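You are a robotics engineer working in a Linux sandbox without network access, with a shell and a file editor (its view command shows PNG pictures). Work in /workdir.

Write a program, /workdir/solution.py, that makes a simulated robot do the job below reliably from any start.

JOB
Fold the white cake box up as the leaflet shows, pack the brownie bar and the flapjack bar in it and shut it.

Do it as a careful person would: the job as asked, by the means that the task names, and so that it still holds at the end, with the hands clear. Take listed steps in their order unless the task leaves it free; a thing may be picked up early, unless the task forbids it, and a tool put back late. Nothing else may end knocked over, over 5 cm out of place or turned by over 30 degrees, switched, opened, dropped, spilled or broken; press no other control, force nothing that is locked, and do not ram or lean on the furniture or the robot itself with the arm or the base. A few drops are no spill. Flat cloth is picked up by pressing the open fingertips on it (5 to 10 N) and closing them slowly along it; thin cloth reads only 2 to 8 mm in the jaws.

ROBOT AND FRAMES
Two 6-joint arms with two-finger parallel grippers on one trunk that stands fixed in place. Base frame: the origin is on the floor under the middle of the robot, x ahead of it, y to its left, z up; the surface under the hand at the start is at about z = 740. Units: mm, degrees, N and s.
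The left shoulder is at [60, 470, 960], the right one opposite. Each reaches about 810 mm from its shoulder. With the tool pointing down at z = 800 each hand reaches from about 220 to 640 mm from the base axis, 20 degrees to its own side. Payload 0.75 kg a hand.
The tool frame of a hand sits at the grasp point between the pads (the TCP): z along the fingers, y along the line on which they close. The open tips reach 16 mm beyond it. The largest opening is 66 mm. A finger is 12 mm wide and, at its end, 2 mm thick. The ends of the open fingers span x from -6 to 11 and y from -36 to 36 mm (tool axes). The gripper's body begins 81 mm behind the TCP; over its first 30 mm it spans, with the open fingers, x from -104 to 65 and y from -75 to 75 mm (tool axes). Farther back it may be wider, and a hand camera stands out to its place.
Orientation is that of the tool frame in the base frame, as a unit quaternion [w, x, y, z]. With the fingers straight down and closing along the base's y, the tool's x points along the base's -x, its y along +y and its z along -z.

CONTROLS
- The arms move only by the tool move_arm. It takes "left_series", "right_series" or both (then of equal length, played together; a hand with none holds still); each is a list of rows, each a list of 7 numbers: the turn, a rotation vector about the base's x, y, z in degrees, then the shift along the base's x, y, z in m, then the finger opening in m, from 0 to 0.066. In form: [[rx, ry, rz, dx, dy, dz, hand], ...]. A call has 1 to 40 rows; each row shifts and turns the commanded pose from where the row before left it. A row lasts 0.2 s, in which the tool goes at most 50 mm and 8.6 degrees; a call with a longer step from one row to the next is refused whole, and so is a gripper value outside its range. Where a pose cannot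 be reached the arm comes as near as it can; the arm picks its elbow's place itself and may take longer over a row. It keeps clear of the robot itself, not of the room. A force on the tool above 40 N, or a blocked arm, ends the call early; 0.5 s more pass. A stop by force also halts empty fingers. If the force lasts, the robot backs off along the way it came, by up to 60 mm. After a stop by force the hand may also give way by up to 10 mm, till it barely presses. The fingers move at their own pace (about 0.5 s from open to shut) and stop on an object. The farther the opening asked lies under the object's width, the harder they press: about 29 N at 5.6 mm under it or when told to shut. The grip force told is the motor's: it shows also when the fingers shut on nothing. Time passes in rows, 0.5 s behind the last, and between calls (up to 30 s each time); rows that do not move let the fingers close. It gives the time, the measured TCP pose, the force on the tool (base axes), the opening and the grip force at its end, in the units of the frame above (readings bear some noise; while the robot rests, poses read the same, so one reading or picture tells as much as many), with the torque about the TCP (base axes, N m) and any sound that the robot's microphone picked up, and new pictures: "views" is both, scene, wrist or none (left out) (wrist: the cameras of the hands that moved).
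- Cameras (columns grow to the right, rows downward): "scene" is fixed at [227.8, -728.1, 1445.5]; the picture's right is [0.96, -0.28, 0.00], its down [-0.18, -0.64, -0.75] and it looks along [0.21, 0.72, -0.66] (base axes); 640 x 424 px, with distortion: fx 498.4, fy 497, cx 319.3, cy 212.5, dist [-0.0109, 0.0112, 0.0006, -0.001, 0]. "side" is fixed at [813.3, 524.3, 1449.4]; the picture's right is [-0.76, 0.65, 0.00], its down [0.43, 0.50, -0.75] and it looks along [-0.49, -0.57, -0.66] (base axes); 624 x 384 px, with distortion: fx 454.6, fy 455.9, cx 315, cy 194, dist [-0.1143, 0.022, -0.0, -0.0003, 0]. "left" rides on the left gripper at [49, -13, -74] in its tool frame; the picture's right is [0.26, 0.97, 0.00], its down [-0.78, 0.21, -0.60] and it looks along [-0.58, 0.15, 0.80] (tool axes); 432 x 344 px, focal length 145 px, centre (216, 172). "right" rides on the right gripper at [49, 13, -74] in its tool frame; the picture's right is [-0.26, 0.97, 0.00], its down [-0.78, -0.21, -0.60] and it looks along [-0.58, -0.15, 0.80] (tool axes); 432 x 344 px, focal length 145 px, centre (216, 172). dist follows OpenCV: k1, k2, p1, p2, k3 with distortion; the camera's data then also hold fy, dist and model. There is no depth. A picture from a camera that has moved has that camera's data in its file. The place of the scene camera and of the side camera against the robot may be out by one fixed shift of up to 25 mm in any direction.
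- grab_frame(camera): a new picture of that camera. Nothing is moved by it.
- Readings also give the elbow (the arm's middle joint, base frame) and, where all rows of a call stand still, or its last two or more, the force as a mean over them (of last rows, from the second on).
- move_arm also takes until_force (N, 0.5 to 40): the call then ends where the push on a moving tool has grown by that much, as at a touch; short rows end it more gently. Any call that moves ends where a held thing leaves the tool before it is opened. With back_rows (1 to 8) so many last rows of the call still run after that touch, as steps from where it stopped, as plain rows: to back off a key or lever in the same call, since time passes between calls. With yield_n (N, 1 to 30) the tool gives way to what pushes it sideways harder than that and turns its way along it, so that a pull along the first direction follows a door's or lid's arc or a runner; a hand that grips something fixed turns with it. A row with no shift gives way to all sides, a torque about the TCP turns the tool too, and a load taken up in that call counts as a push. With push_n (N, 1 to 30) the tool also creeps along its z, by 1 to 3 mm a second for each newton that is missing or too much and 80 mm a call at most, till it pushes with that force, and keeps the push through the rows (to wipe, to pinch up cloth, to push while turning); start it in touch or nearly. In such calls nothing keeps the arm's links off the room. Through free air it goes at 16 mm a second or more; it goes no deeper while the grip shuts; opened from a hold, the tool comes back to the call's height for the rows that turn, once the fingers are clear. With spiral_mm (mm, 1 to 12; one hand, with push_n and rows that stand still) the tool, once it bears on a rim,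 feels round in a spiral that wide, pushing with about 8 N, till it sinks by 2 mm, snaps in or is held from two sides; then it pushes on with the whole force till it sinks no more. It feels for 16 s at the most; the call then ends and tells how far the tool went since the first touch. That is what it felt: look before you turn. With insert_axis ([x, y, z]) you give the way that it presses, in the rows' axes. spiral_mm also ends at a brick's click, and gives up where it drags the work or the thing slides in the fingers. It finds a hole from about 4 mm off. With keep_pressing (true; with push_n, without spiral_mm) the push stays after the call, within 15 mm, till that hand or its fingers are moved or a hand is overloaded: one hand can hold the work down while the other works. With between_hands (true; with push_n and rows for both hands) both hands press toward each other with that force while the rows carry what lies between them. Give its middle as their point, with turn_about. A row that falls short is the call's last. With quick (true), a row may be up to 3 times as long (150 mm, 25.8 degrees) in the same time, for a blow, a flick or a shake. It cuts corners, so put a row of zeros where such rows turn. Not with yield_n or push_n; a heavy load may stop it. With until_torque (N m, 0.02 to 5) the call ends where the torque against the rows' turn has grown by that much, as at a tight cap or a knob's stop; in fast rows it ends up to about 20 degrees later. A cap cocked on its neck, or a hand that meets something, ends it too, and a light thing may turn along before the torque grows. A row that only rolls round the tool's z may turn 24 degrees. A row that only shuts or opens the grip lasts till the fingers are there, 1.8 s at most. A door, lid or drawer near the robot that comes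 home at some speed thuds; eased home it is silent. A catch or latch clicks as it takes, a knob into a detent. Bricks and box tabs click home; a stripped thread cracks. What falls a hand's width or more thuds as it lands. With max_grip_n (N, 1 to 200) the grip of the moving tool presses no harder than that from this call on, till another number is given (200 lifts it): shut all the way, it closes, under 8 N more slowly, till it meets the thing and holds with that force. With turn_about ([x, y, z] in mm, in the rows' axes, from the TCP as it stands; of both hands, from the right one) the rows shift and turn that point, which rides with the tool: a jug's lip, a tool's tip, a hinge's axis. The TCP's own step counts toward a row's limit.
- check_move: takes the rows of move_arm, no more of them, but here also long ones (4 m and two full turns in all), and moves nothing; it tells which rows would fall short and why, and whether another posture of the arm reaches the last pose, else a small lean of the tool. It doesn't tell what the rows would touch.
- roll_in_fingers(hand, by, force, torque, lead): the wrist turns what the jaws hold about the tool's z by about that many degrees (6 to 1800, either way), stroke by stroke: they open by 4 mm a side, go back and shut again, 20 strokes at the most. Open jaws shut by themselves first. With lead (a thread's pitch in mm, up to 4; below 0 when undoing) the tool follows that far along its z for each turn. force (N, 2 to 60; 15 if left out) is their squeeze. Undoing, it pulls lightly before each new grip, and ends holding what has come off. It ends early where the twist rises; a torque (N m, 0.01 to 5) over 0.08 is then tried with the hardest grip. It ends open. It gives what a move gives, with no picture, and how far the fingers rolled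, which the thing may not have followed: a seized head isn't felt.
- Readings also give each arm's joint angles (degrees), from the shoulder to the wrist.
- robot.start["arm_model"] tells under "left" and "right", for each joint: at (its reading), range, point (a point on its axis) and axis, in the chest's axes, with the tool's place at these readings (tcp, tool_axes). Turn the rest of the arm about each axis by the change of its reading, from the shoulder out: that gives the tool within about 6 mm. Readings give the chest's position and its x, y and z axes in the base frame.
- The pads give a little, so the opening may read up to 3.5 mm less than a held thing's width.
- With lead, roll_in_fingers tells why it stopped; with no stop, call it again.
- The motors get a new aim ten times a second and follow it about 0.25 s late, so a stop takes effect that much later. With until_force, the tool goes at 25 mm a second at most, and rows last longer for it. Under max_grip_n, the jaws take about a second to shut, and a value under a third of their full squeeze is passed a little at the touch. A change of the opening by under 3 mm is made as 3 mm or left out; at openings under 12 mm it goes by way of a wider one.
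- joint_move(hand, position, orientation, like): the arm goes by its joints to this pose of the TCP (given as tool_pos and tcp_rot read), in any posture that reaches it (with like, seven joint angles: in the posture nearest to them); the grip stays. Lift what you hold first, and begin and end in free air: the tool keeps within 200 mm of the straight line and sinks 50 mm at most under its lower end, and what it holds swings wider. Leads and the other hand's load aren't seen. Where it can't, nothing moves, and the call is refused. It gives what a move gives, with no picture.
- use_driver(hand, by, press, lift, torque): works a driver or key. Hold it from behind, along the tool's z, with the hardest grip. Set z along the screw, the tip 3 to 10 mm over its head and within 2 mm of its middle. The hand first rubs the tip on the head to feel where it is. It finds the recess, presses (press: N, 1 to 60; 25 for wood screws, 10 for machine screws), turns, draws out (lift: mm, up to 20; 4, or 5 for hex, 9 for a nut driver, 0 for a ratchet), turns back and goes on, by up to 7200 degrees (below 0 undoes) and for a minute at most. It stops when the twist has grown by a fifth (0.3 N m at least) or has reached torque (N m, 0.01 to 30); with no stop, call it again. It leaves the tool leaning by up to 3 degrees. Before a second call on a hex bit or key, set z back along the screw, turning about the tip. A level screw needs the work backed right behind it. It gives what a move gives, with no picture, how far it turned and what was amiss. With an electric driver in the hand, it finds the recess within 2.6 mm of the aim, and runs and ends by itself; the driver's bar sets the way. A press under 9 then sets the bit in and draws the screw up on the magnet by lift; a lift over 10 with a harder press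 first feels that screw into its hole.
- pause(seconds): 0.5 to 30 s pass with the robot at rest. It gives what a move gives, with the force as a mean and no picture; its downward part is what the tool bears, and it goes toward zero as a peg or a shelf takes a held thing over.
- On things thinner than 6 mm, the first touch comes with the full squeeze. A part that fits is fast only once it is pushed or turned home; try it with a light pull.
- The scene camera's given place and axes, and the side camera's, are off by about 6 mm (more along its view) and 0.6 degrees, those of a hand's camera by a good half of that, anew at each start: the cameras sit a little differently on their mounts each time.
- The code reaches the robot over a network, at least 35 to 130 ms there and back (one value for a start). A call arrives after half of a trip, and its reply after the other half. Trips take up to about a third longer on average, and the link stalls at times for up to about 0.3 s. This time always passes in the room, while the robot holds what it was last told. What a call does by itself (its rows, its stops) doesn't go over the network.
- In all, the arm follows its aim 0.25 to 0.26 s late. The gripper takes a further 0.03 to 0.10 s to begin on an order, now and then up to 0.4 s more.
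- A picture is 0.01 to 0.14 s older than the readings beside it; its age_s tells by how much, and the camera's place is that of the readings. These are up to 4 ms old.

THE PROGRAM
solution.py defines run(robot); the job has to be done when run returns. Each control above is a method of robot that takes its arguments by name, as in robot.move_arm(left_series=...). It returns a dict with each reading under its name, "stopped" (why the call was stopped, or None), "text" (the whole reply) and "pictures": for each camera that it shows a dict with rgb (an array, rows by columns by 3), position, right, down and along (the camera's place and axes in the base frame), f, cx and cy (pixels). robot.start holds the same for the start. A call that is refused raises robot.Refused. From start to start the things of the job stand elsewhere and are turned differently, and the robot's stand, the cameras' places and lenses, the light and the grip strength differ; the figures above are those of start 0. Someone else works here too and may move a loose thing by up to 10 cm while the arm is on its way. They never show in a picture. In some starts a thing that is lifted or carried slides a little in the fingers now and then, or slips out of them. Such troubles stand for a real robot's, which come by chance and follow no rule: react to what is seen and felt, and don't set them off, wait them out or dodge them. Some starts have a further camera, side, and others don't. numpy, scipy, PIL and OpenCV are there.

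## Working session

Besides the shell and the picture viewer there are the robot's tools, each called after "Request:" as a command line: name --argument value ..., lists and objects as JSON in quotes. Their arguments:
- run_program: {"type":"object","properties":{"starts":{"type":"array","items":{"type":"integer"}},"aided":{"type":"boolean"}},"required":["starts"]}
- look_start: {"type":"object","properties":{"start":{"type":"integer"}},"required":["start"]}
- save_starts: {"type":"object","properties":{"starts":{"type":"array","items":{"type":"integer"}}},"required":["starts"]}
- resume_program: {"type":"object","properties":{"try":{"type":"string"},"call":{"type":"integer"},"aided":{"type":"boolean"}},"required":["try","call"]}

Start 0 reads:
t: 0.0
left_tool_pos: [364.7, 204.8, 1035.1]
left_tcp_rot: [-0.005, 0.0, 1.0, 0.004]
left_wrist_force: [0.8, 0.3, 1.0]
left_ft_torque: [0.01, -0.02, 0.02]
left_width: 66.0
left_grip_force: 0.1
left_joint angles: [41.0, 9.2, 0.0, 83.0, 0.0, 88.6, 40.9]
left_elbow: [140.0, 399.9, 1246.8]
right_tool_pos: [342.0, -90.7, 997.5]
right_tcp_rot: [-0.004, -0.001, 1.0, -0.005]
right_wrist_force: [-0.5, 0.8, -0.9]
right_ft_torque: [-0.05, 0.01, -0.01]
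right_width: 66.0
right_grip_force: 0.2
right_joint angles: [53.4, 23.7, 0.0, 68.9, 0.0, 88.1, 53.2]
right_elbow: [165.1, -328.9, 1210.9]
chest position: [0.1, 0.0, 959.7]
chest axes: [[1.0, 0.0004, 0.0], [-0.0004, 1.0, 0.0], [0.0, 0.0, 1.0]]
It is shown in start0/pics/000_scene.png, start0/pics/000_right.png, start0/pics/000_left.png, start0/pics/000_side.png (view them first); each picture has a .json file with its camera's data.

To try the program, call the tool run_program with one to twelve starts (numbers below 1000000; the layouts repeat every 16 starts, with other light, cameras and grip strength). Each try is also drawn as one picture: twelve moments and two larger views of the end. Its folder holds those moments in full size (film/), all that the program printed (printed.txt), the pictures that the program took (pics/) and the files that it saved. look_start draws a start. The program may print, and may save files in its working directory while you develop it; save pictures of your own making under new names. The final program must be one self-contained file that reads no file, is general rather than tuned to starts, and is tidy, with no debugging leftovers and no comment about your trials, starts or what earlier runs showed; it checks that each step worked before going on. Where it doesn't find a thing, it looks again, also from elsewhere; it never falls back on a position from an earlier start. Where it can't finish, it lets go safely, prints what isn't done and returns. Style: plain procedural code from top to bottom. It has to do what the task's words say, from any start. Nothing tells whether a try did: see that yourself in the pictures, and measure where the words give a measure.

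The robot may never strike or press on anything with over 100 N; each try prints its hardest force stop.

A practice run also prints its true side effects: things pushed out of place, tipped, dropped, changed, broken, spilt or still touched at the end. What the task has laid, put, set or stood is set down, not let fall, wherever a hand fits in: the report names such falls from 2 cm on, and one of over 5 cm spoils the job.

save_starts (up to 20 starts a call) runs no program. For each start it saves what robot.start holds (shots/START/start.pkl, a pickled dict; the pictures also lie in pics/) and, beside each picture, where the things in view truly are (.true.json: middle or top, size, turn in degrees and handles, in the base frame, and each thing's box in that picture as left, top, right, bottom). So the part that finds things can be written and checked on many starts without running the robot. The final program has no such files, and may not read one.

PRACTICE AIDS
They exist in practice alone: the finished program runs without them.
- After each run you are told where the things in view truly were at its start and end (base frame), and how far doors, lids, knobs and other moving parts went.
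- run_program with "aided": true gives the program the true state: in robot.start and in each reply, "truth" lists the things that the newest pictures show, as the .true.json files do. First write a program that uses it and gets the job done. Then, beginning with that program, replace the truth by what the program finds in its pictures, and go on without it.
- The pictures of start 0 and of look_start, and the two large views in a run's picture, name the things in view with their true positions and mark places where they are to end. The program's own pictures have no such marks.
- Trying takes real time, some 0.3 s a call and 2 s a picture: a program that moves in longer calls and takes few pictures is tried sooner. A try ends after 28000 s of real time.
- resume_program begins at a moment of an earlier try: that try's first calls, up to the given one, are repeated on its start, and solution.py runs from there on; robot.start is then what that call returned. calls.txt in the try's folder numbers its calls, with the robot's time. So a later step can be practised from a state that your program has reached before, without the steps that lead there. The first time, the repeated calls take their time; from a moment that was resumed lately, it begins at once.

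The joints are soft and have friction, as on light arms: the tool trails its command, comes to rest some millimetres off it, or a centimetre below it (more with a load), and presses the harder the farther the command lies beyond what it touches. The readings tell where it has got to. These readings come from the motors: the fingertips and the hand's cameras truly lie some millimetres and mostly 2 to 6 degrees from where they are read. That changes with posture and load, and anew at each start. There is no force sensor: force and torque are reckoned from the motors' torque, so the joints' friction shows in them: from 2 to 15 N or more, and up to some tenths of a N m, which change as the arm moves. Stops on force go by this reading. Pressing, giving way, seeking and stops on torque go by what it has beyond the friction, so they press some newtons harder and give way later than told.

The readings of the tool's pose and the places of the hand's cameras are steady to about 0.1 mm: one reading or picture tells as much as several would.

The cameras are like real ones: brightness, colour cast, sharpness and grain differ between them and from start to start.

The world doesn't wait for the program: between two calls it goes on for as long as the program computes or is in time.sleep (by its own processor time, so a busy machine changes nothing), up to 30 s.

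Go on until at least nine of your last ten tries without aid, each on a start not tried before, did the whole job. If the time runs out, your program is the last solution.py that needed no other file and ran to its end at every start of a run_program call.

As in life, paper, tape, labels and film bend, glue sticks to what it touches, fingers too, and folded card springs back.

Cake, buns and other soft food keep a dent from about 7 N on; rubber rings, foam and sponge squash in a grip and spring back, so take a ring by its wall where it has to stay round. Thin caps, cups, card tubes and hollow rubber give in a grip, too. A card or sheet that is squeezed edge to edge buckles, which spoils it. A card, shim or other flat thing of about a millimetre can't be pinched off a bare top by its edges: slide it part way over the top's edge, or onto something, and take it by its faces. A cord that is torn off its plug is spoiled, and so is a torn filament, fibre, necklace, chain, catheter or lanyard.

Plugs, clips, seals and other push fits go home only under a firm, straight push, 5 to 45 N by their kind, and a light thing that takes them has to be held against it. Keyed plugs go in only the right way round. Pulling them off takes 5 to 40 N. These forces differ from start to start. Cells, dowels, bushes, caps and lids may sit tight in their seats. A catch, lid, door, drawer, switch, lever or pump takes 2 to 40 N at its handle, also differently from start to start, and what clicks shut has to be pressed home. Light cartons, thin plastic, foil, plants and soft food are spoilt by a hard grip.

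```bash
cd /workdir; ls -laR . | head -50; cat start0/pics/*.json; nproc; free -g; python3 -V
```

```text
.:
total 16
drwxr-xr-x  4 agent agent 4096 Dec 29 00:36 .
drwxr-xr-x 22 root  root  4096 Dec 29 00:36 ..
drwxr-xr-x  2 agent agent 4096 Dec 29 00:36 pics
drwxr-xr-x  3 agent agent 4096 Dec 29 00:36 start0

./pics:
total 8
drwxr-xr-x 2 agent agent 4096 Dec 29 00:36 .
drwxr-xr-x 4 agent agent 4096 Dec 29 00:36 ..

./start0:
total 12
drwxr-xr-x 3 agent agent 4096 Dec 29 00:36 .
drwxr-xr-x 4 agent agent 4096 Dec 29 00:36 ..
drwxr-xr-x 2 agent agent 4096 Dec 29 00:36 pics

./start0/pics:
total 1188
drwxr-xr-x 2 agent agent   4096 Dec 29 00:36 .
drwxr-xr-x 3 agent agent   4096 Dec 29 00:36 ..
-rw-r--r-- 1 agent agent    194 Jan  1  1970 000_left.json
-rw-r--r-- 1 agent agent 214944 Jan  1  1970 000_left.png
-rw-r--r-- 1 agent agent    197 Jan  1  1970 000_right.json
-rw-r--r-- 1 agent agent 228929 Jan  1  1970 000_right.png
-rw-r--r-- 1 agent agent    272 Jan  1  1970 000_scene.json
-rw-r--r-- 1 agent agent 333897 Jan  1  1970 000_scene.png
-rw-r--r-- 1 agent agent    272 Jan  1  1970 000_side.json
-rw-r--r-- 1 agent agent 407339 Jan  1  1970 000_side.png
{"position": [316.7, 191.5, 1110.3], "right": [-0.2554, 0.9668, 0.0096], "down": [0.7821, 0.2007, 0.59], "along": [0.5685, 0.1583, -0.8073], "f": 144.8, "cx": 216.0, "cy": 172.0, "age_s": 0.054}{"position": [293.7, -77.6, 1070.9], "right": [0.2539, 0.9672, -0.0124], "down": [0.7803, -0.1973, 0.5934], "along": [0.5715, -0.1604, -0.8048], "f": 144.8, "cx": 216.0, "cy": 172.0, "age_s": 0.03}{"position": [227.8, -728.1, 1445.5], "right": [0.961, -0.2764, 0.0], "down": [-0.183, -0.6363, -0.7494], "along": [0.2071, 0.7202, -0.6621], "f": 498.4, "cx": 319.3, "cy": 212.5, "fy": 497.0, "dist": [-0.0109, 0.0112, 0.0006, -0.001, 0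], "model": "radial", "age_s": 0.09}{"position": [813.3, 524.3, 1449.4], "right": [-0.7571, 0.6533, 0.0], "down": [0.4294, 0.4976, -0.7536], "along": [-0.4924, -0.5706, -0.6573], "f": 454.6, "cx": 315.0, "cy": 194.0, "fy": 455.9, "dist": [-0.1143, 0.022, -0.0, -0.0003, 0], "model": "radial", "age_s": 0.086}2
               total        used        free      shared  buff/cache   available
Mem:               3           0           3           0           0           3
Swap:              0           0           0
Python 3.13.15
```

View /workdir/start0/pics/000_scene.png

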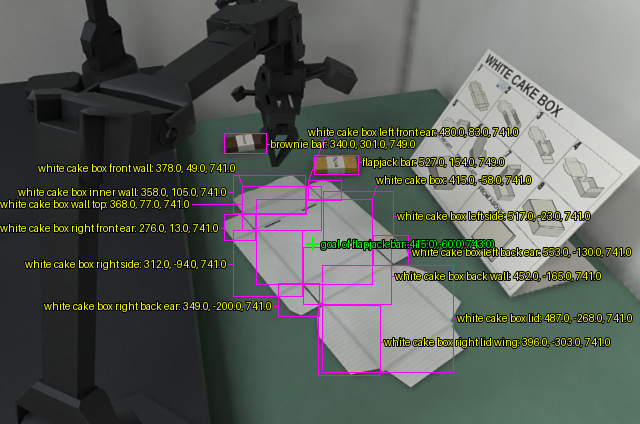

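View /workdir/start0/pics/000_side.png

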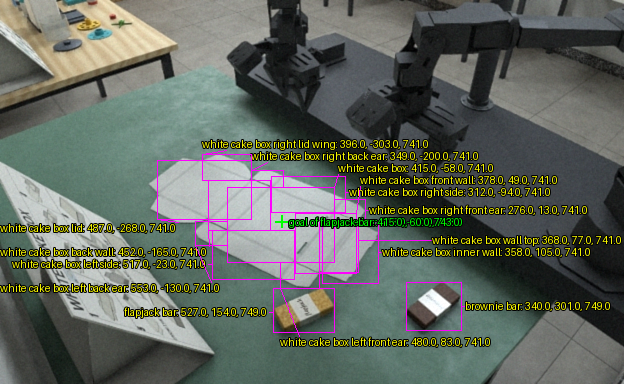

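View /workdir/start0/pics/000_left.png

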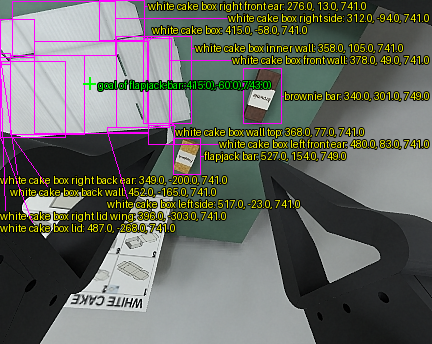

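View /workdir/start0/pics/000_right.png

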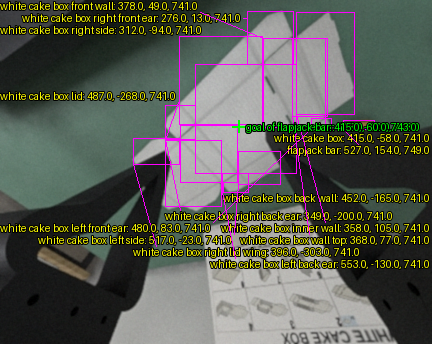

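Request:
save_starts --starts '[0,1,2,3,4,5,6,7,8,9,10,11,12,13,14,15]'

```text
shots/0: start.pkl, pics/000_scene.true.json, pics/000_right.true.json, pics/000_left.true.json, pics/000_side.true.json
shots/1: start.pkl, pics/000_scene.true.json, pics/000_right.true.json, pics/000_left.true.json, pics/000_side.true.json
shots/2: start.pkl, pics/000_scene.true.json, pics/000_right.true.json, pics/000_left.true.json, pics/000_side.true.json
shots/3: start.pkl, pics/000_scene.true.json, pics/000_right.true.json, pics/000_left.true.json, pics/000_side.true.json
shots/4: start.pkl, pics/000_scene.true.json, pics/000_right.true.json, pics/000_left.true.json, pics/000_side.true.json
shots/5: start.pkl, pics/000_scene.true.json, pics/000_right.true.json, pics/000_left.true.json, pics/000_side.true.json
shots/6: start.pkl, pics/000_scene.true.json, pics/000_right.true.json, pics/000_left.true.json, pics/000_side.true.json
shots/7: start.pkl, pics/000_scene.true.json, pics/000_right.true.json, pics/000_left.true.json, pics/000_side.true.json
shots/8: start.pkl, pics/000_scene.true.json, pics/000_right.true.json, pics/000_left.true.json, pics/000_side.true.json
shots/9: start.pkl, pics/000_scene.true.json, pics/000_right.true.json, pics/000_left.true.json, pics/000_side.true.json
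shots/10: start.pkl, pics/000_scene.true.json, pics/000_right.true.json, pics/000_left.true.json, pics/000_side.true.json
shots/11: start.pkl, pics/000_scene.true.json, pics/000_right.true.json, pics/000_left.true.json, pics/000_side.true.json
shots/12: start.pkl, pics/000_scene.true.json, pics/000_right.true.json, pics/000_left.true.json, pics/000_side.true.json
shots/13: start.pkl, pics/000_scene.true.json, pics/000_right.true.json, pics/000_left.true.json, pics/000_side.true.json
shots/14: start.pkl, pics/000_scene.true.json, pics/000_right.true.json, pics/000_left.true.json, pics/000_side.true.json
shots/15: start.pkl, pics/000_scene.true.json, pics/000_right.true.json, pics/000_left.true.json, pics/000_side.true.json
```

```bash
cd /workdir; ls -R shots/0; cat shots/0/pics/000_scene.true.json; python3 -c "
import pickle,pprint
d=pickle.load(open('shots/0/start.pkl','rb'))
for k,v in d.items():
    if k=='pictures':
        for c,p in v.items(): print(c,{a:(b.shape if a=='rgb' else b) for a,b in p.items()})
    else: print(k,':',v)
"
```

```text
shots/0:
pics
start.pkl

shots/0/pics:
000_left.json
000_left.png
000_left.true.json
000_right.json
000_right.png
000_right.true.json
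000_scene.json
000_scene.png
000_scene.true.json
000_side.json
000_side.png
000_side.true.json
{"time_s": 0.0, "things": [{"name": "white cake box", "centre": [415.0, -58.0, 741.0], "size": [163.0, 173.0, 3.0], "yaw": -161.0, "tilt": 0, "foot_top_z": [740.0, 743.0], "box": [256, 199, 372, 284]}, {"name": "brownie bar", "centre": [340.0, 301.0, 749.0], "size": [46.0, 100.0, 18.0], "yaw": -92.0, "tilt": 0, "foot_top_z": [740.0, 758.0], "box": [224, 133, 266, 153]}, {"name": "white cake box inside", "top": [415.0, -60.0, 743.0], "size": [136.0, 136.0], "yaw": -161.0}, {"name": "flapjack bar", "centre": [527.0, 154.0, 749.0], "size": [46.0, 100.0, 18.0], "yaw": -102.0, "tilt": 0, "foot_top_z": [740.0, 758.0], "box": [314, 155, 358, 174]}, {"name": "white cake box right side", "centre": [312.0, -94.0, 741.0], "moves": "turns", "axis": [-0.33, 0.95, 0.0], "pivot": [338.0, -85.0, 741.0], "now": -0.0, "shut_open": [90.0, 0.0], "box": [233, 230, 302, 296]}, {"name": "white cake box right back ear", "centre": [349.0, -200.0, 741.0], "handles": [[361.0, -220.0, 741.0]], "moves": "turns", "axis": [-0.95, -0.33, 0.0], "pivot": [339.0, -172.0, 741.0], "now": 0.0, "shut_open": [90.0, 0.0], "box": [278, 283, 319, 316]}, {"name": "white cake box back wall", "centre": [452.0, -165.0, 741.0], "moves": "turns", "axis": [-0.95, -0.33, 0.0], "pivot": [443.0, -140.0, 741.0], "now": -0.0, "shut_open": [90.0, 0.0], "box": [303, 247, 391, 304]}, {"name": "white cake box right front ear", "centre": [276.0, 13.0, 741.0], "handles": [[273.0, 36.0, 741.0]], "moves": "turns", "axis": [0.95, 0.33, 0.0], "pivot": [285.0, -15.0, 741.0], "now": -0.0, "shut_open": [90.0, 0.0], "box": [224, 214, 255, 240]}, {"name": "white cake box front wall", "centre": [378.0, 49.0, 741.0], "moves": "turns", "axis": [0.95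, 0.33, 0.0], "pivot": [386.0, 23.0, 741.0], "now": -0.0, "shut_open": [90.0, 0.0], "box": [242, 186, 321, 230]}, {"name": "white cake box inner wall", "centre": [358.0, 105.0, 741.0], "handles": [[353.0, 122.0, 741.0]], "moves": "turns", "axis": [0.95, 0.33, 0.0], "pivot": [367.0, 80.0, 741.0], "now": -0.0, "shut_open": [90.0, 0.0], "box": [233, 175, 305, 213]}, {"name": "white cake box wall top", "centre": [368.0, 77.0, 741.0], "moves": "turns", "axis": [0.95, 0.33, 0.0], "pivot": [369.0, 74.0, 741.0], "now": -0.0, "shut_open": [90.0, 0.0], "box": [242, 186, 306, 214]}, {"name": "white cake box left side", "centre": [517.0, -23.0, 741.0], "moves": "turns", "axis": [0.33, -0.95, 0.0], "pivot": [492.0, -32.0, 741.0], "now": -0.0, "shut_open": [90.0, 0.0], "box": [323, 191, 393, 246]}, {"name": "white cake box right lid wing", "centre": [396.0, -303.0, 741.0], "handles": [[384.0, -320.0, 741.0]], "moves": "turns", "axis": [-0.33, 0.95, 0.0], "pivot": [414.0, -293.0, 741.0], "now": 0.0, "shut_open": [90.0, 0.0], "box": [318, 305, 380, 375]}, {"name": "white cake box left back ear", "centre": [553.0, -130.0, 741.0], "handles": [[551.0, -154.0, 741.0]], "moves": "turns", "axis": [-0.95, -0.33, 0.0], "pivot": [545.0, -102.0, 741.0], "now": 0.0, "shut_open": [90.0, 0.0], "box": [373, 235, 408, 265]}, {"name": "white cake box left front ear", "centre": [480.0, 83.0, 741.0], "handles": [[463.0, 101.0, 741.0]], "moves": "turns", "axis": [0.95, 0.33, 0.0], "pivot": [490.0, 56.0, 741.0], "now": -0.0, "shut_open": [90.0, 0.0], "box": [308, 180, 341, 200]}, {"name": "white cake box lid", "centre": [487.0, -268.0, 741.0], "moves": "turns", "axis": [-0.95, -0.33, 0.0], "pivot": [460.0, -190.0, 741.0], "now": 0.0, "shut_open": [90.0, 0.0], "box": [322, 265, 453, 372]}]}stopped : None
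text : t: 0.0
left_tool_pos: [364.7, 204.8, 1035.1]
left_tcp_rot: [-0.005, 0.0, 1.0, 0.004]
left_wrist_force: [0.8, 0.3, 1.0]
left_ft_torque: [0.01, -0.02, 0.02]
left_width: 66.0
left_grip_force: 0.1
left_joint angles: [41.0, 9.2, 0.0, 83.0, 0.0, 88.6, 40.9]
left_elbow: [140.0, 399.9, 1246.8]
right_tool_pos: [342.0, -90.7, 997.5]
right_tcp_rot: [-0.004, -0.001, 1.0, -0.005]
right_wrist_force: [-0.5, 0.8, -0.9]
right_ft_torque: [-0.05, 0.01, -0.01]
right_width: 66.0
right_grip_force: 0.2
right_joint angles: [53.4, 23.7, 0.0, 68.9, 0.0, 88.1, 53.2]
right_elbow: [165.1, -328.9, 1210.9]
chest position: [0.1, 0.0, 959.7]
chest axes: [[1.0, 0.0004, 0.0], [-0.0004, 1.0, 0.0], [0.0, 0.0, 1.0]]
t : 0.0
left_tool_pos : [364.7, 204.8, 1035.1]
left_tcp_rot : [-0.005, 0.0, 1.0, 0.004]
left_wrist_force : [0.8, 0.3, 1.0]
left_ft_torque : [0.01, -0.02, 0.02]
left_width : 66.0
left_grip_force : 0.1
left_joint angles : [41.0, 9.2, 0.0, 83.0, 0.0, 88.6, 40.9]
left_elbow : [140.0, 399.9, 1246.8]
right_tool_pos : [342.0, -90.7, 997.5]
right_tcp_rot : [-0.004, -0.001, 1.0, -0.005]
right_wrist_force : [-0.5, 0.8, -0.9]
right_ft_torque : [-0.05, 0.01, -0.01]
right_width : 66.0
right_grip_force : 0.2
right_joint angles : [53.4, 23.7, 0.0, 68.9, 0.0, 88.1, 53.2]
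right_elbow : [165.1, -328.9, 1210.9]
chest position : [0.1, 0.0, 959.7]
chest axes : [[1.0, 0.0004, 0.0], [-0.0004, 1.0, 0.0], [0.0, 0.0, 1.0]]
scene {'position': array([ 227.8, -728.1, 1445.5]), 'right': array([ 0.961 , -0.2764,  0.    ]), 'down': array([-0.183 , -0.6363, -0.7494]), 'along': array([ 0.2071,  0.7202, -0.6621]), 'f': 498.4, 'cx': 319.3, 'cy': 212.5, 'fy': 497.0, 'dist': array([-0.0109,  0.0112,  0.0006, -0.001 ,  0.    ]), 'model': 'radial', 'age_s': 0.09, 'rgb': (424, 640, 3)}
right {'position': array([ 293.7,  -77.6, 1070.9]), 'right': array([ 0.2539,  0.9672, -0.0124]), 'down': array([ 0.7803, -0.1973,  0.5934]), 'along': array([ 0.5715, -0.1604, -0.8048]), 'f': 144.8, 'cx': 216.0, 'cy': 172.0, 'age_s': 0.03, 'rgb': (344, 432, 3)}
left {'position': array([ 316.7,  191.5, 1110.3]), 'right': array([-0.2554,  0.9668,  0.0096]), 'down': array([0.7821, 0.2007, 0.59  ]), 'along': array([ 0.5685,  0.1583, -0.8073]), 'f': 144.8, 'cx': 216.0, 'cy': 172.0, 'age_s': 0.054, 'rgb': (344, 432, 3)}
side {'position': array([ 813.3,  524.3, 1449.4]), 'right': array([-0.7571,  0.6533,  0.    ]), 'down': array([ 0.4294,  0.4976, -0.7536]), 'along': array([-0.4924, -0.5706, -0.6573]), 'f': 454.6, 'cx': 315.0, 'cy': 194.0, 'fy': 455.9, 'dist': array([-0.1143,  0.022 , -0.    , -0.0003,  0.    ]), 'model': 'radial', 'age_s': 0.086, 'rgb': (384, 624, 3)}
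arm_model : {'left': {'at': [41.04, 9.23, 0.0, 82.98, 0.04, 88.57, 40.95], 'range': [[-175.0, 175.0], [-104.0, 70.0], [0.0, 0.0], [2.0, 178.0], [-175.0, 175.0], [-105.0, 126.0], [-175.0, 175.0]], 'point': [[60.0, 470.0, -48.0], [60.0, 470.0, 0.0], [60.0, 470.0, 0.0], [140.6, 399.8, 286.6], [291.4, 268.6, 278.8], [366.8, 203.0, 275.0], [365.6, 203.9, 170.2]], 'axis': [[0.0, 0.0, -1.0], [0.6565, 0.7543, 0.0], [0.0, 0.0, 0.0], [0.6565, 0.7543, 0.0], [-0.7537, 0.656, 0.0386], [0.6565, 0.7543, -0.0006], [0.0107, -0.0085, 0.9999]], 'slides': [False, False, False, False, False, False, False], 'tcp': [364.7, 204.7, 75.3], 'tool_axes': [[-1.0, 0.0007, 0.0099], [0.0008, 1.0, 0.0085], [-0.0099, 0.0085, -0.9999]]}, 'right': {'at': [53.37, 23.69, 0.0, 68.91, 0.0, 88.08, 53.22], 'range': [[-175.0, 175.0], [-104.0, 70.0], [0.0, 0.0], [2.0, 178.0], [-175.0, 175.0], [-105.0, 126.0], [-175.0, 175.0]], 'point': [[60.0, -470.0, -48.1], [60.0, -470.0, 0.0], [60.0, -470.0, 0.0], [164.5, -329.5, 250.8], [283.7, -169.2, 241.7], [343.3, -89.0, 237.2], [342.5, -90.0, 132.4]], 'axis': [[0.0, 0.0, 1.0], [-0.8025, 0.5966, 0.0], [0.0, 0.0, 0.0], [-0.8025, 0.5966, 0.0], [0.596, 0.8017, -0.0454], [-0.8025, 0.5966, 0.0], [-0.0071, -0.0096, -0.9999]], 'slides': [False, False, False, False, False, False, False], 'tcp': [341.9, -90.9, 37.4], 'tool_axes': [[-1.0, -0.0018, 0.0063], [-0.0019, 1.0, -0.0096], [-0.0063, -0.0096, -0.9999]]}}
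```

```bash
cd /workdir; mkdir -p v; python3 -c "
import pickle,cv2,numpy as np
ims=[]
for s in range(16):
    d=pickle.load(open(f'shots/{s}/start.pkl','rb'))
    p=d['pictures']
    print(s,{k:v['rgb'].shape for k,v in p.items()},p['scene']['position'],p['scene']['along'],d['left_tool_pos'],d['right_tool_pos'],d['chest position'])
    ims.append(cv2.resize(p['scene']['rgb'][:,:,::-1],(640,424)))
for k in range(4):
    cv2.imwrite(f'v/sc{k}.png',np.vstack([np.hstack(ims[4*k:4*k+2]),np.hstack(ims[4*k+2:4*k+4])]))
import json
for s in range(16):
    t=json.load(open(f'shots/{s}/pics/000_scene.true.json'))['things']
    print(s,[(a['name'],a['centre'],a['size'],a['yaw']) for a in t if 'size' in a and 'centre' in a])
"
```

```text
0 {'scene': (424, 640, 3), 'right': (344, 432, 3), 'left': (344, 432, 3), 'side': (384, 624, 3)} [ 227.8 -728.1 1445.5] [ 0.2071  0.7202 -0.6621] [364.7, 204.8, 1035.1] [342.0, -90.7, 997.5] [0.1, 0.0, 959.7]
1 {'scene': (424, 640, 3), 'right': (344, 432, 3), 'left': (344, 432, 3), 'side': (384, 624, 3)} [ 200.1 -732.6 1442.8] [ 0.2959  0.6804 -0.6705] [365.8, 203.8, 1006.6] [272.6, -99.3, 1067.2] [-0.1, 0.2, 960.1]
2 {'scene': (424, 640, 3), 'right': (344, 432, 3), 'left': (344, 432, 3), 'side': (384, 624, 3)} [ 358.9  438.9 1621.3] [ 0.1778 -0.4971 -0.8493] [276.8, 87.4, 1066.7] [374.4, -186.1, 993.4] [-0.0, 0.1, 960.1]
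3 {'scene': (424, 640, 3), 'right': (344, 432, 3), 'left': (344, 432, 3), 'side': (384, 624, 3)} [-317.8  486.3 2229.4] [ 0.4409 -0.3516 -0.8258] [368.5, 198.4, 1035.0] [384.3, -163.9, 970.9] [-0.1, -0.0, 960.1]
4 {'scene': (424, 640, 3), 'right': (344, 432, 3), 'left': (344, 432, 3), 'side': (384, 624, 3)} [-125.3  492.7 1399.5] [ 0.537  -0.5444 -0.6444] [395.0, 256.5, 990.6] [338.8, -102.7, 998.3] [0.2, 0.2, 960.0]
5 {'scene': (424, 640, 3), 'right': (344, 432, 3), 'left': (344, 432, 3), 'side': (384, 624, 3)} [  -68.3 -1046.6  2160.1] [ 0.2382  0.5875 -0.7734] [316.4, 159.5, 1042.2] [347.2, -66.6, 986.0] [0.1, 0.0, 959.8]
6 {'scene': (424, 640, 3), 'right': (344, 432, 3), 'left': (344, 432, 3), 'side': (384, 624, 3)} [ 475.5  416.2 1531.9] [-0.2141 -0.638  -0.7397] [287.6, 37.9, 1044.4] [305.5, -321.0, 972.2] [0.2, -0.1, 960.0]
7 {'scene': (424, 640, 3), 'right': (344, 432, 3), 'left': (344, 432, 3), 'side': (384, 624, 3)} [ 186.4 -728.6 1494.1] [ 0.2078  0.6449 -0.7355] [394.3, 201.3, 990.0] [316.6, -158.5, 1058.6] [-0.0, -0.0, 960.0]
8 {'scene': (424, 640, 3), 'right': (344, 432, 3), 'left': (344, 432, 3), 'side': (384, 624, 3)} [ 315.6 -896.2 1367.6] [ 0.1077  0.7815 -0.6145] [280.4, 72.7, 1059.8] [389.4, -290.6, 1039.4] [0.0, 0.1, 960.0]
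9 {'scene': (424, 640, 3), 'right': (344, 432, 3), 'left': (344, 432, 3), 'side': (384, 624, 3)} [ -392.8 -1081.5  1879.3] [ 0.4572  0.6582 -0.5981] [413.1, 302.7, 1060.7] [286.1, -49.7, 1068.0] [0.3, -0.0, 960.0]
10 {'scene': (424, 640, 3), 'right': (344, 432, 3), 'left': (344, 432, 3), 'side': (384, 624, 3)} [  20.6  320.7 1564.7] [ 0.4035 -0.4027 -0.8216] [361.0, 211.4, 1005.3] [337.4, -107.5, 1014.3] [0.1, 0.0, 960.1]
11 {'scene': (424, 640, 3), 'right': (344, 432, 3), 'left': (344, 432, 3), 'side': (384, 624, 3)} [ 358.2  507.9 1646.3] [ 0.0239 -0.5281 -0.8488] [384.7, 305.9, 993.9] [344.3, -79.9, 984.5] [-0.0, -0.1, 960.1]
12 {'scene': (424, 640, 3), 'right': (344, 432, 3), 'left': (344, 432, 3), 'side': (384, 624, 3)} [ 328.9  388.4 1584.8] [ 0.0501 -0.5244 -0.85  ] [277.4, 85.7, 1056.2] [369.4, -195.8, 1000.6] [0.0, -0.2, 959.9]
13 {'scene': (424, 640, 3), 'right': (344, 432, 3), 'left': (344, 432, 3), 'side': (384, 624, 3)} [ -56.8  206.8 1569.1] [ 0.4803 -0.3456 -0.8062] [331.8, 124.8, 1054.1] [328.9, -131.0, 1002.8] [0.2, -0.0, 960.0]
14 {'scene': (424, 640, 3), 'right': (344, 432, 3), 'left': (344, 432, 3), 'side': (384, 624, 3)} [ 267.8 -735.3 1477.9] [ 0.1894  0.6671 -0.7205] [318.7, 155.2, 1046.1] [267.4, -111.1, 1075.2] [-0.0, 0.1, 959.9]
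15 {'scene': (424, 640, 3), 'right': (344, 432, 3), 'left': (344, 432, 3), 'side': (384, 624, 3)} [ 368.3  486.8 1568.7] [-0.0628 -0.5954 -0.801 ] [321.8, 147.9, 1031.2] [341.1, -93.5, 997.2] [-0.0, 0.0, 959.9]
0 [('white cake box', [415.0, -58.0, 741.0], [163.0, 173.0, 3.0], -161.0), ('brownie bar', [340.0, 301.0, 749.0], [46.0, 100.0, 18.0], -92.0), ('flapjack bar', [527.0, 154.0, 749.0], [46.0, 100.0, 18.0], -102.0)]
1 [('white cake box', [371.0, -75.0, 741.0], [163.0, 173.0, 3.0], -154.0), ('brownie bar', [486.0, 333.0, 749.0], [46.0, 100.0, 18.0], 47.0), ('flapjack bar', [413.0, 185.0, 749.0], [46.0, 100.0, 18.0], 79.0)]
2 [('white cake box', [419.0, -128.0, 741.0], [163.0, 173.0, 3.0], -157.0), ('brownie bar', [305.0, 115.0, 749.0], [46.0, 100.0, 18.0], -108.0), ('flapjack bar', [523.0, 226.0, 749.0], [46.0, 100.0, 18.0], -178.0)]
3 [('white cake box', [361.0, -89.0, 741.0], [163.0, 173.0, 3.0], -163.0), ('brownie bar', [331.0, 212.0, 749.0], [46.0, 100.0, 18.0], 78.0), ('flapjack bar', [466.0, 150.0, 749.0], [46.0, 100.0, 18.0], 61.0)]
4 [('white cake box', [449.0, -41.0, 741.0], [163.0, 173.0, 3.0], 150.0), ('brownie bar', [270.0, 239.0, 749.0], [46.0, 100.0, 18.0], -120.0), ('flapjack bar', [476.0, 199.0, 749.0], [46.0, 100.0, 18.0], 111.0)]
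5 [('white cake box', [409.0, -111.0, 741.0], [163.0, 173.0, 3.0], -175.0), ('brownie bar', [314.0, 228.0, 749.0], [46.0, 100.0, 18.0], 164.0), ('flapjack bar', [477.0, 253.0, 749.0], [46.0, 100.0, 18.0], 139.0), ('leaflet', [680.0, -38.0, 873.0], [420.0, 193.0, 265.0], -82.0)]
6 [('white cake box', [420.0, -283.0, 741.0], [163.0, 173.0, 3.0], 141.0), ('brownie bar', [363.0, 2.0, 749.0], [46.0, 100.0, 18.0], -88.0), ('flapjack bar', [526.0, -28.0, 749.0], [46.0, 100.0, 18.0], 71.0), ('leaflet', [505.0, -550.0, 873.0], [420.0, 193.0, 265.0], -132.0)]
7 [('white cake box', [342.0, -123.0, 741.0], [163.0, 173.0, 3.0], -152.0), ('brownie bar', [281.0, 208.0, 749.0], [46.0, 100.0, 18.0], -78.0), ('flapjack bar', [452.0, 204.0, 749.0], [46.0, 100.0, 18.0], 167.0)]
8 [('white cake box', [388.0, -192.0, 741.0], [163.0, 173.0, 3.0], -165.0), ('brownie bar', [341.0, 130.0, 749.0], [46.0, 100.0, 18.0], 17.0), ('flapjack bar', [462.0, 174.0, 749.0], [46.0, 100.0, 18.0], 159.0)]
9 [('white cake box', [292.0, -20.0, 741.0], [163.0, 173.0, 3.0], -151.0), ('brownie bar', [293.0, 217.0, 749.0], [46.0, 100.0, 18.0], 57.0), ('flapjack bar', [421.0, 198.0, 749.0], [46.0, 100.0, 18.0], 5.0)]
10 [('white cake box', [425.0, -81.0, 741.0], [163.0, 173.0, 3.0], 176.0), ('brownie bar', [322.0, 174.0, 749.0], [46.0, 100.0, 18.0], -9.0), ('flapjack bar', [457.0, 212.0, 749.0], [46.0, 100.0, 18.0], -56.0)]
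11 [('white cake box', [358.0, -59.0, 741.0], [163.0, 173.0, 3.0], 158.0), ('brownie bar', [312.0, 265.0, 749.0], [46.0, 100.0, 18.0], 131.0), ('flapjack bar', [596.0, 224.0, 749.0], [46.0, 100.0, 18.0], 161.0)]
12 [('white cake box', [343.0, -166.0, 741.0], [163.0, 173.0, 3.0], 160.0), ('brownie bar', [322.0, 100.0, 749.0], [46.0, 100.0, 18.0], -9.0), ('flapjack bar', [525.0, 177.0, 749.0], [46.0, 100.0, 18.0], 114.0)]
13 [('white cake box', [364.0, -102.0, 742.0], [163.0, 173.0, 3.0], 156.0), ('brownie bar', [355.0, 180.0, 749.0], [46.0, 100.0, 18.0], 138.0), ('flapjack bar', [493.0, 163.0, 749.0], [46.0, 100.0, 18.0], 89.0)]
14 [('white cake box', [395.0, -107.0, 741.0], [163.0, 173.0, 3.0], 160.0), ('brownie bar', [366.0, 159.0, 749.0], [46.0, 100.0, 18.0], 84.0), ('flapjack bar', [521.0, 205.0, 749.0], [46.0, 100.0, 18.0], -58.0)]
15 [('white cake box', [448.0, -91.0, 741.0], [163.0, 173.0, 3.0], -178.0), ('brownie bar', [321.0, 173.0, 749.0], [46.0, 100.0, 18.0], -9.0), ('flapjack bar', [585.0, 151.0, 749.0], [46.0, 100.0, 18.0], -30.0)]
```

View /workdir/v/sc0.png

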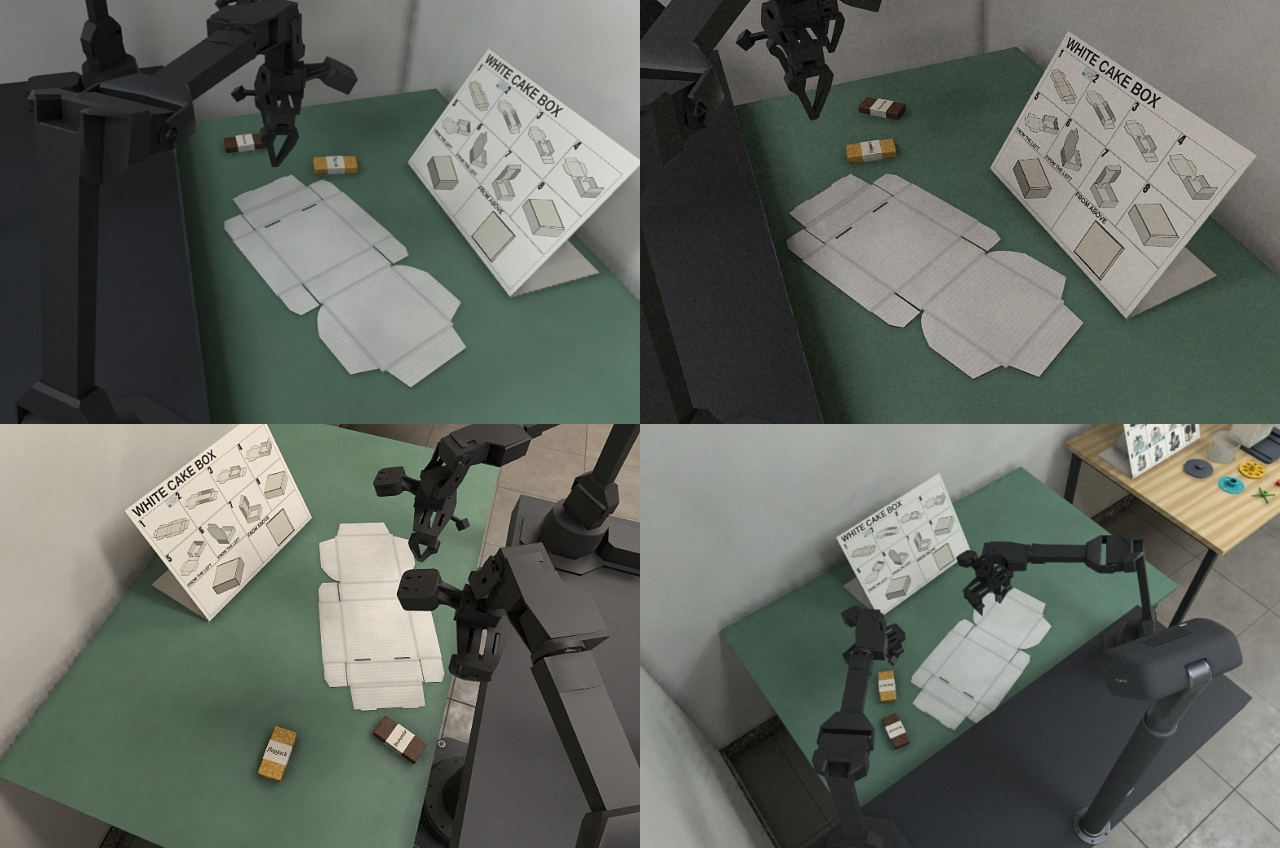

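View /workdir/v/sc1.png

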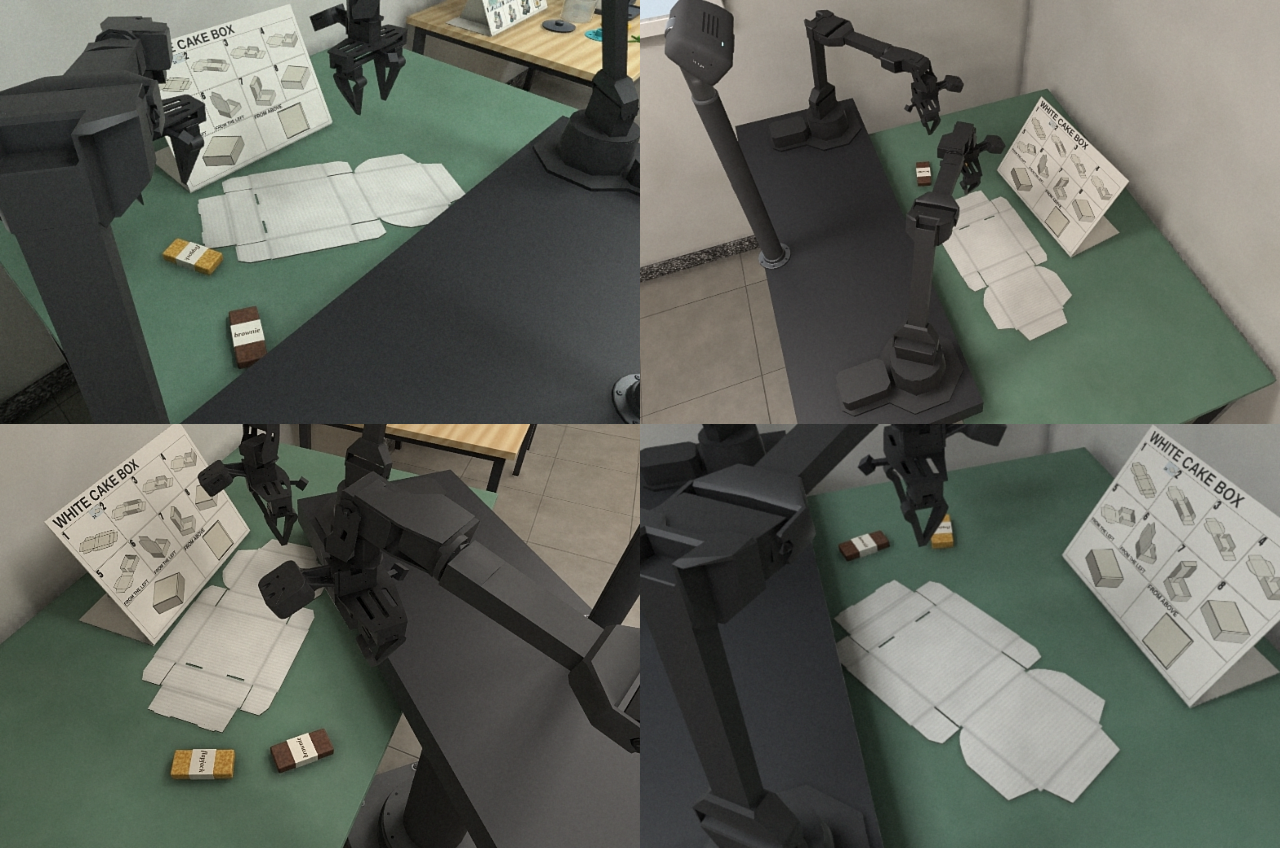

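View /workdir/v/sc2.png

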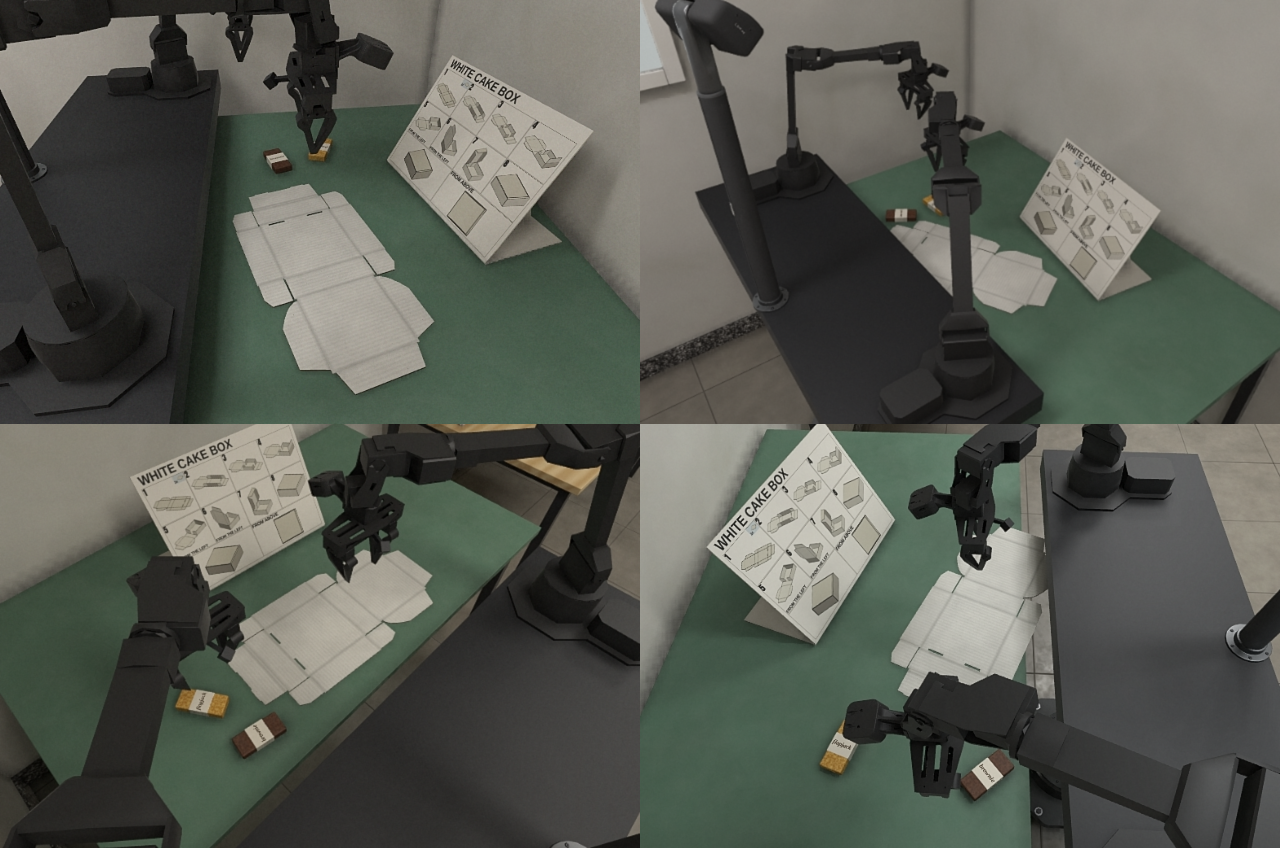

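View /workdir/v/sc3.png

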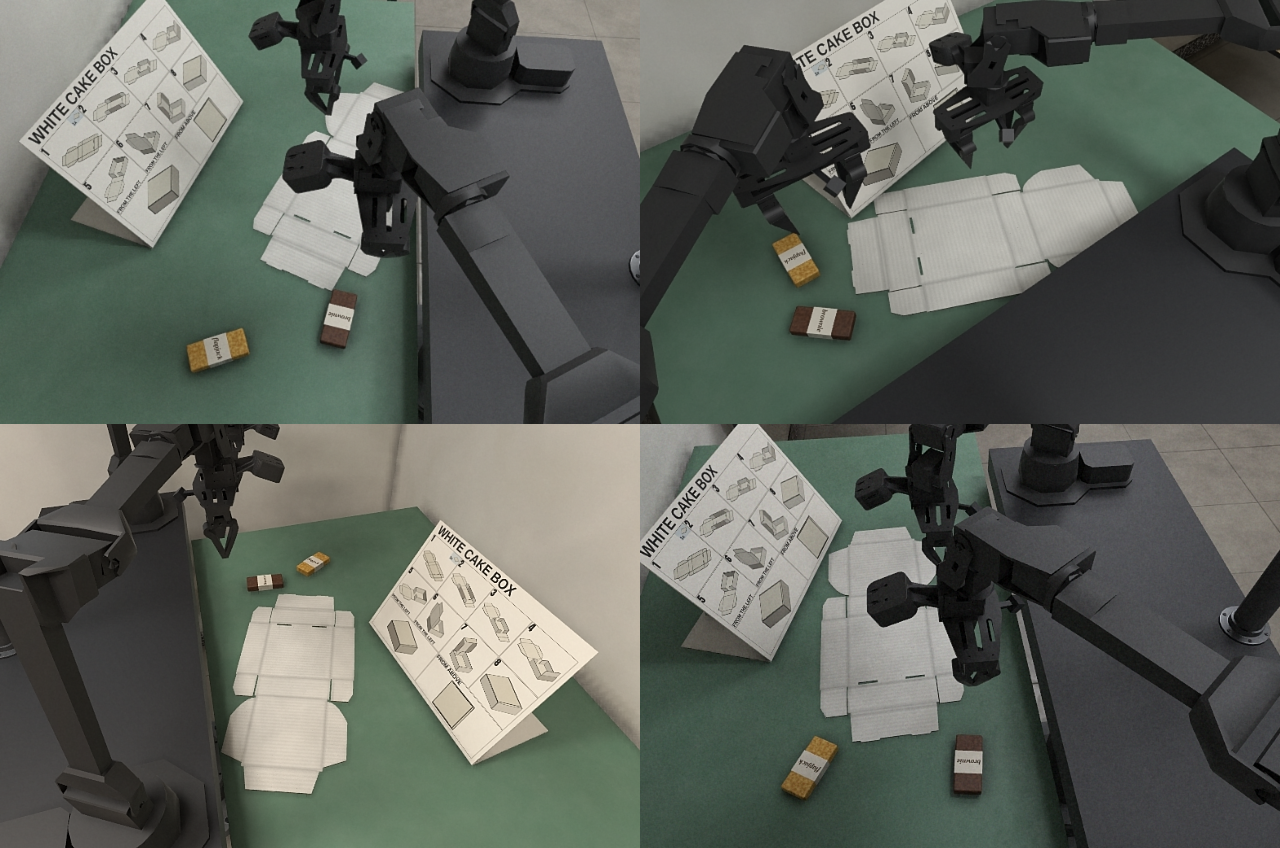

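```bash
cd /workdir; cat > leaf.py <<'E'
import pickle,cv2,numpy as np
def ld(s,c='scene'): return pickle.load(open(f'shots/{s}/start.pkl','rb'))['pictures'][c]['rgb'][:,:,::-1].copy()
W,H=1680,1188
dst=np.float32([[0,0],[W,0],[W,H],[0,H]])
src={1:[(428,32),(615,156),(488,317),(351,167)],0:[(488,49),(641,160),(511,296),(408,163)],8:[(452,56),(593,131),(486,263),(387,160)],14:[(440,96),(598,227),(472,340),(369,198)],12:[(165,-10),(243,101),(153,248),(20,141)]}
ref=None;acc=[]
for s in (1,0,8,14):
    im=ld(s)
    M=cv2.getPerspectiveTransform(np.float32(src[s]),dst)
    w=cv2.warpPerspective(im,M,(W,H),flags=cv2.INTER_CUBIC)
    g=cv2.cvtColor(w,cv2.COLOR_BGR2GRAY).astype(np.float32); g=g/cv2.GaussianBlur(g,(0,0),60)
    if ref is None: ref=g
    else:
        Wm=np.eye(3,dtype=np.float32)
        for sg in (10,4):
            _,Wm=cv2.findTransformECC(cv2.GaussianBlur(ref,(0,0),sg),cv2.GaussianBlur(g,(0,0),sg),Wm,cv2.MOTION_HOMOGRAPHY,(3,60,1e-6),None,1)
        g=cv2.warpPerspective(g,Wm,(W,H),flags=cv2.INTER_LINEAR+cv2.WARP_INVERSE_MAP)
    acc.append(g)
g=np.mean(acc,0); g=g+1.0*(g-cv2.GaussianBlur(g,(0,0),7))
cv2.imwrite('v/leaf.png',np.clip((g-0.4)*330,0,255).astype(np.uint8))
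E
python3 leaf.py
```

```text
(no output)
```

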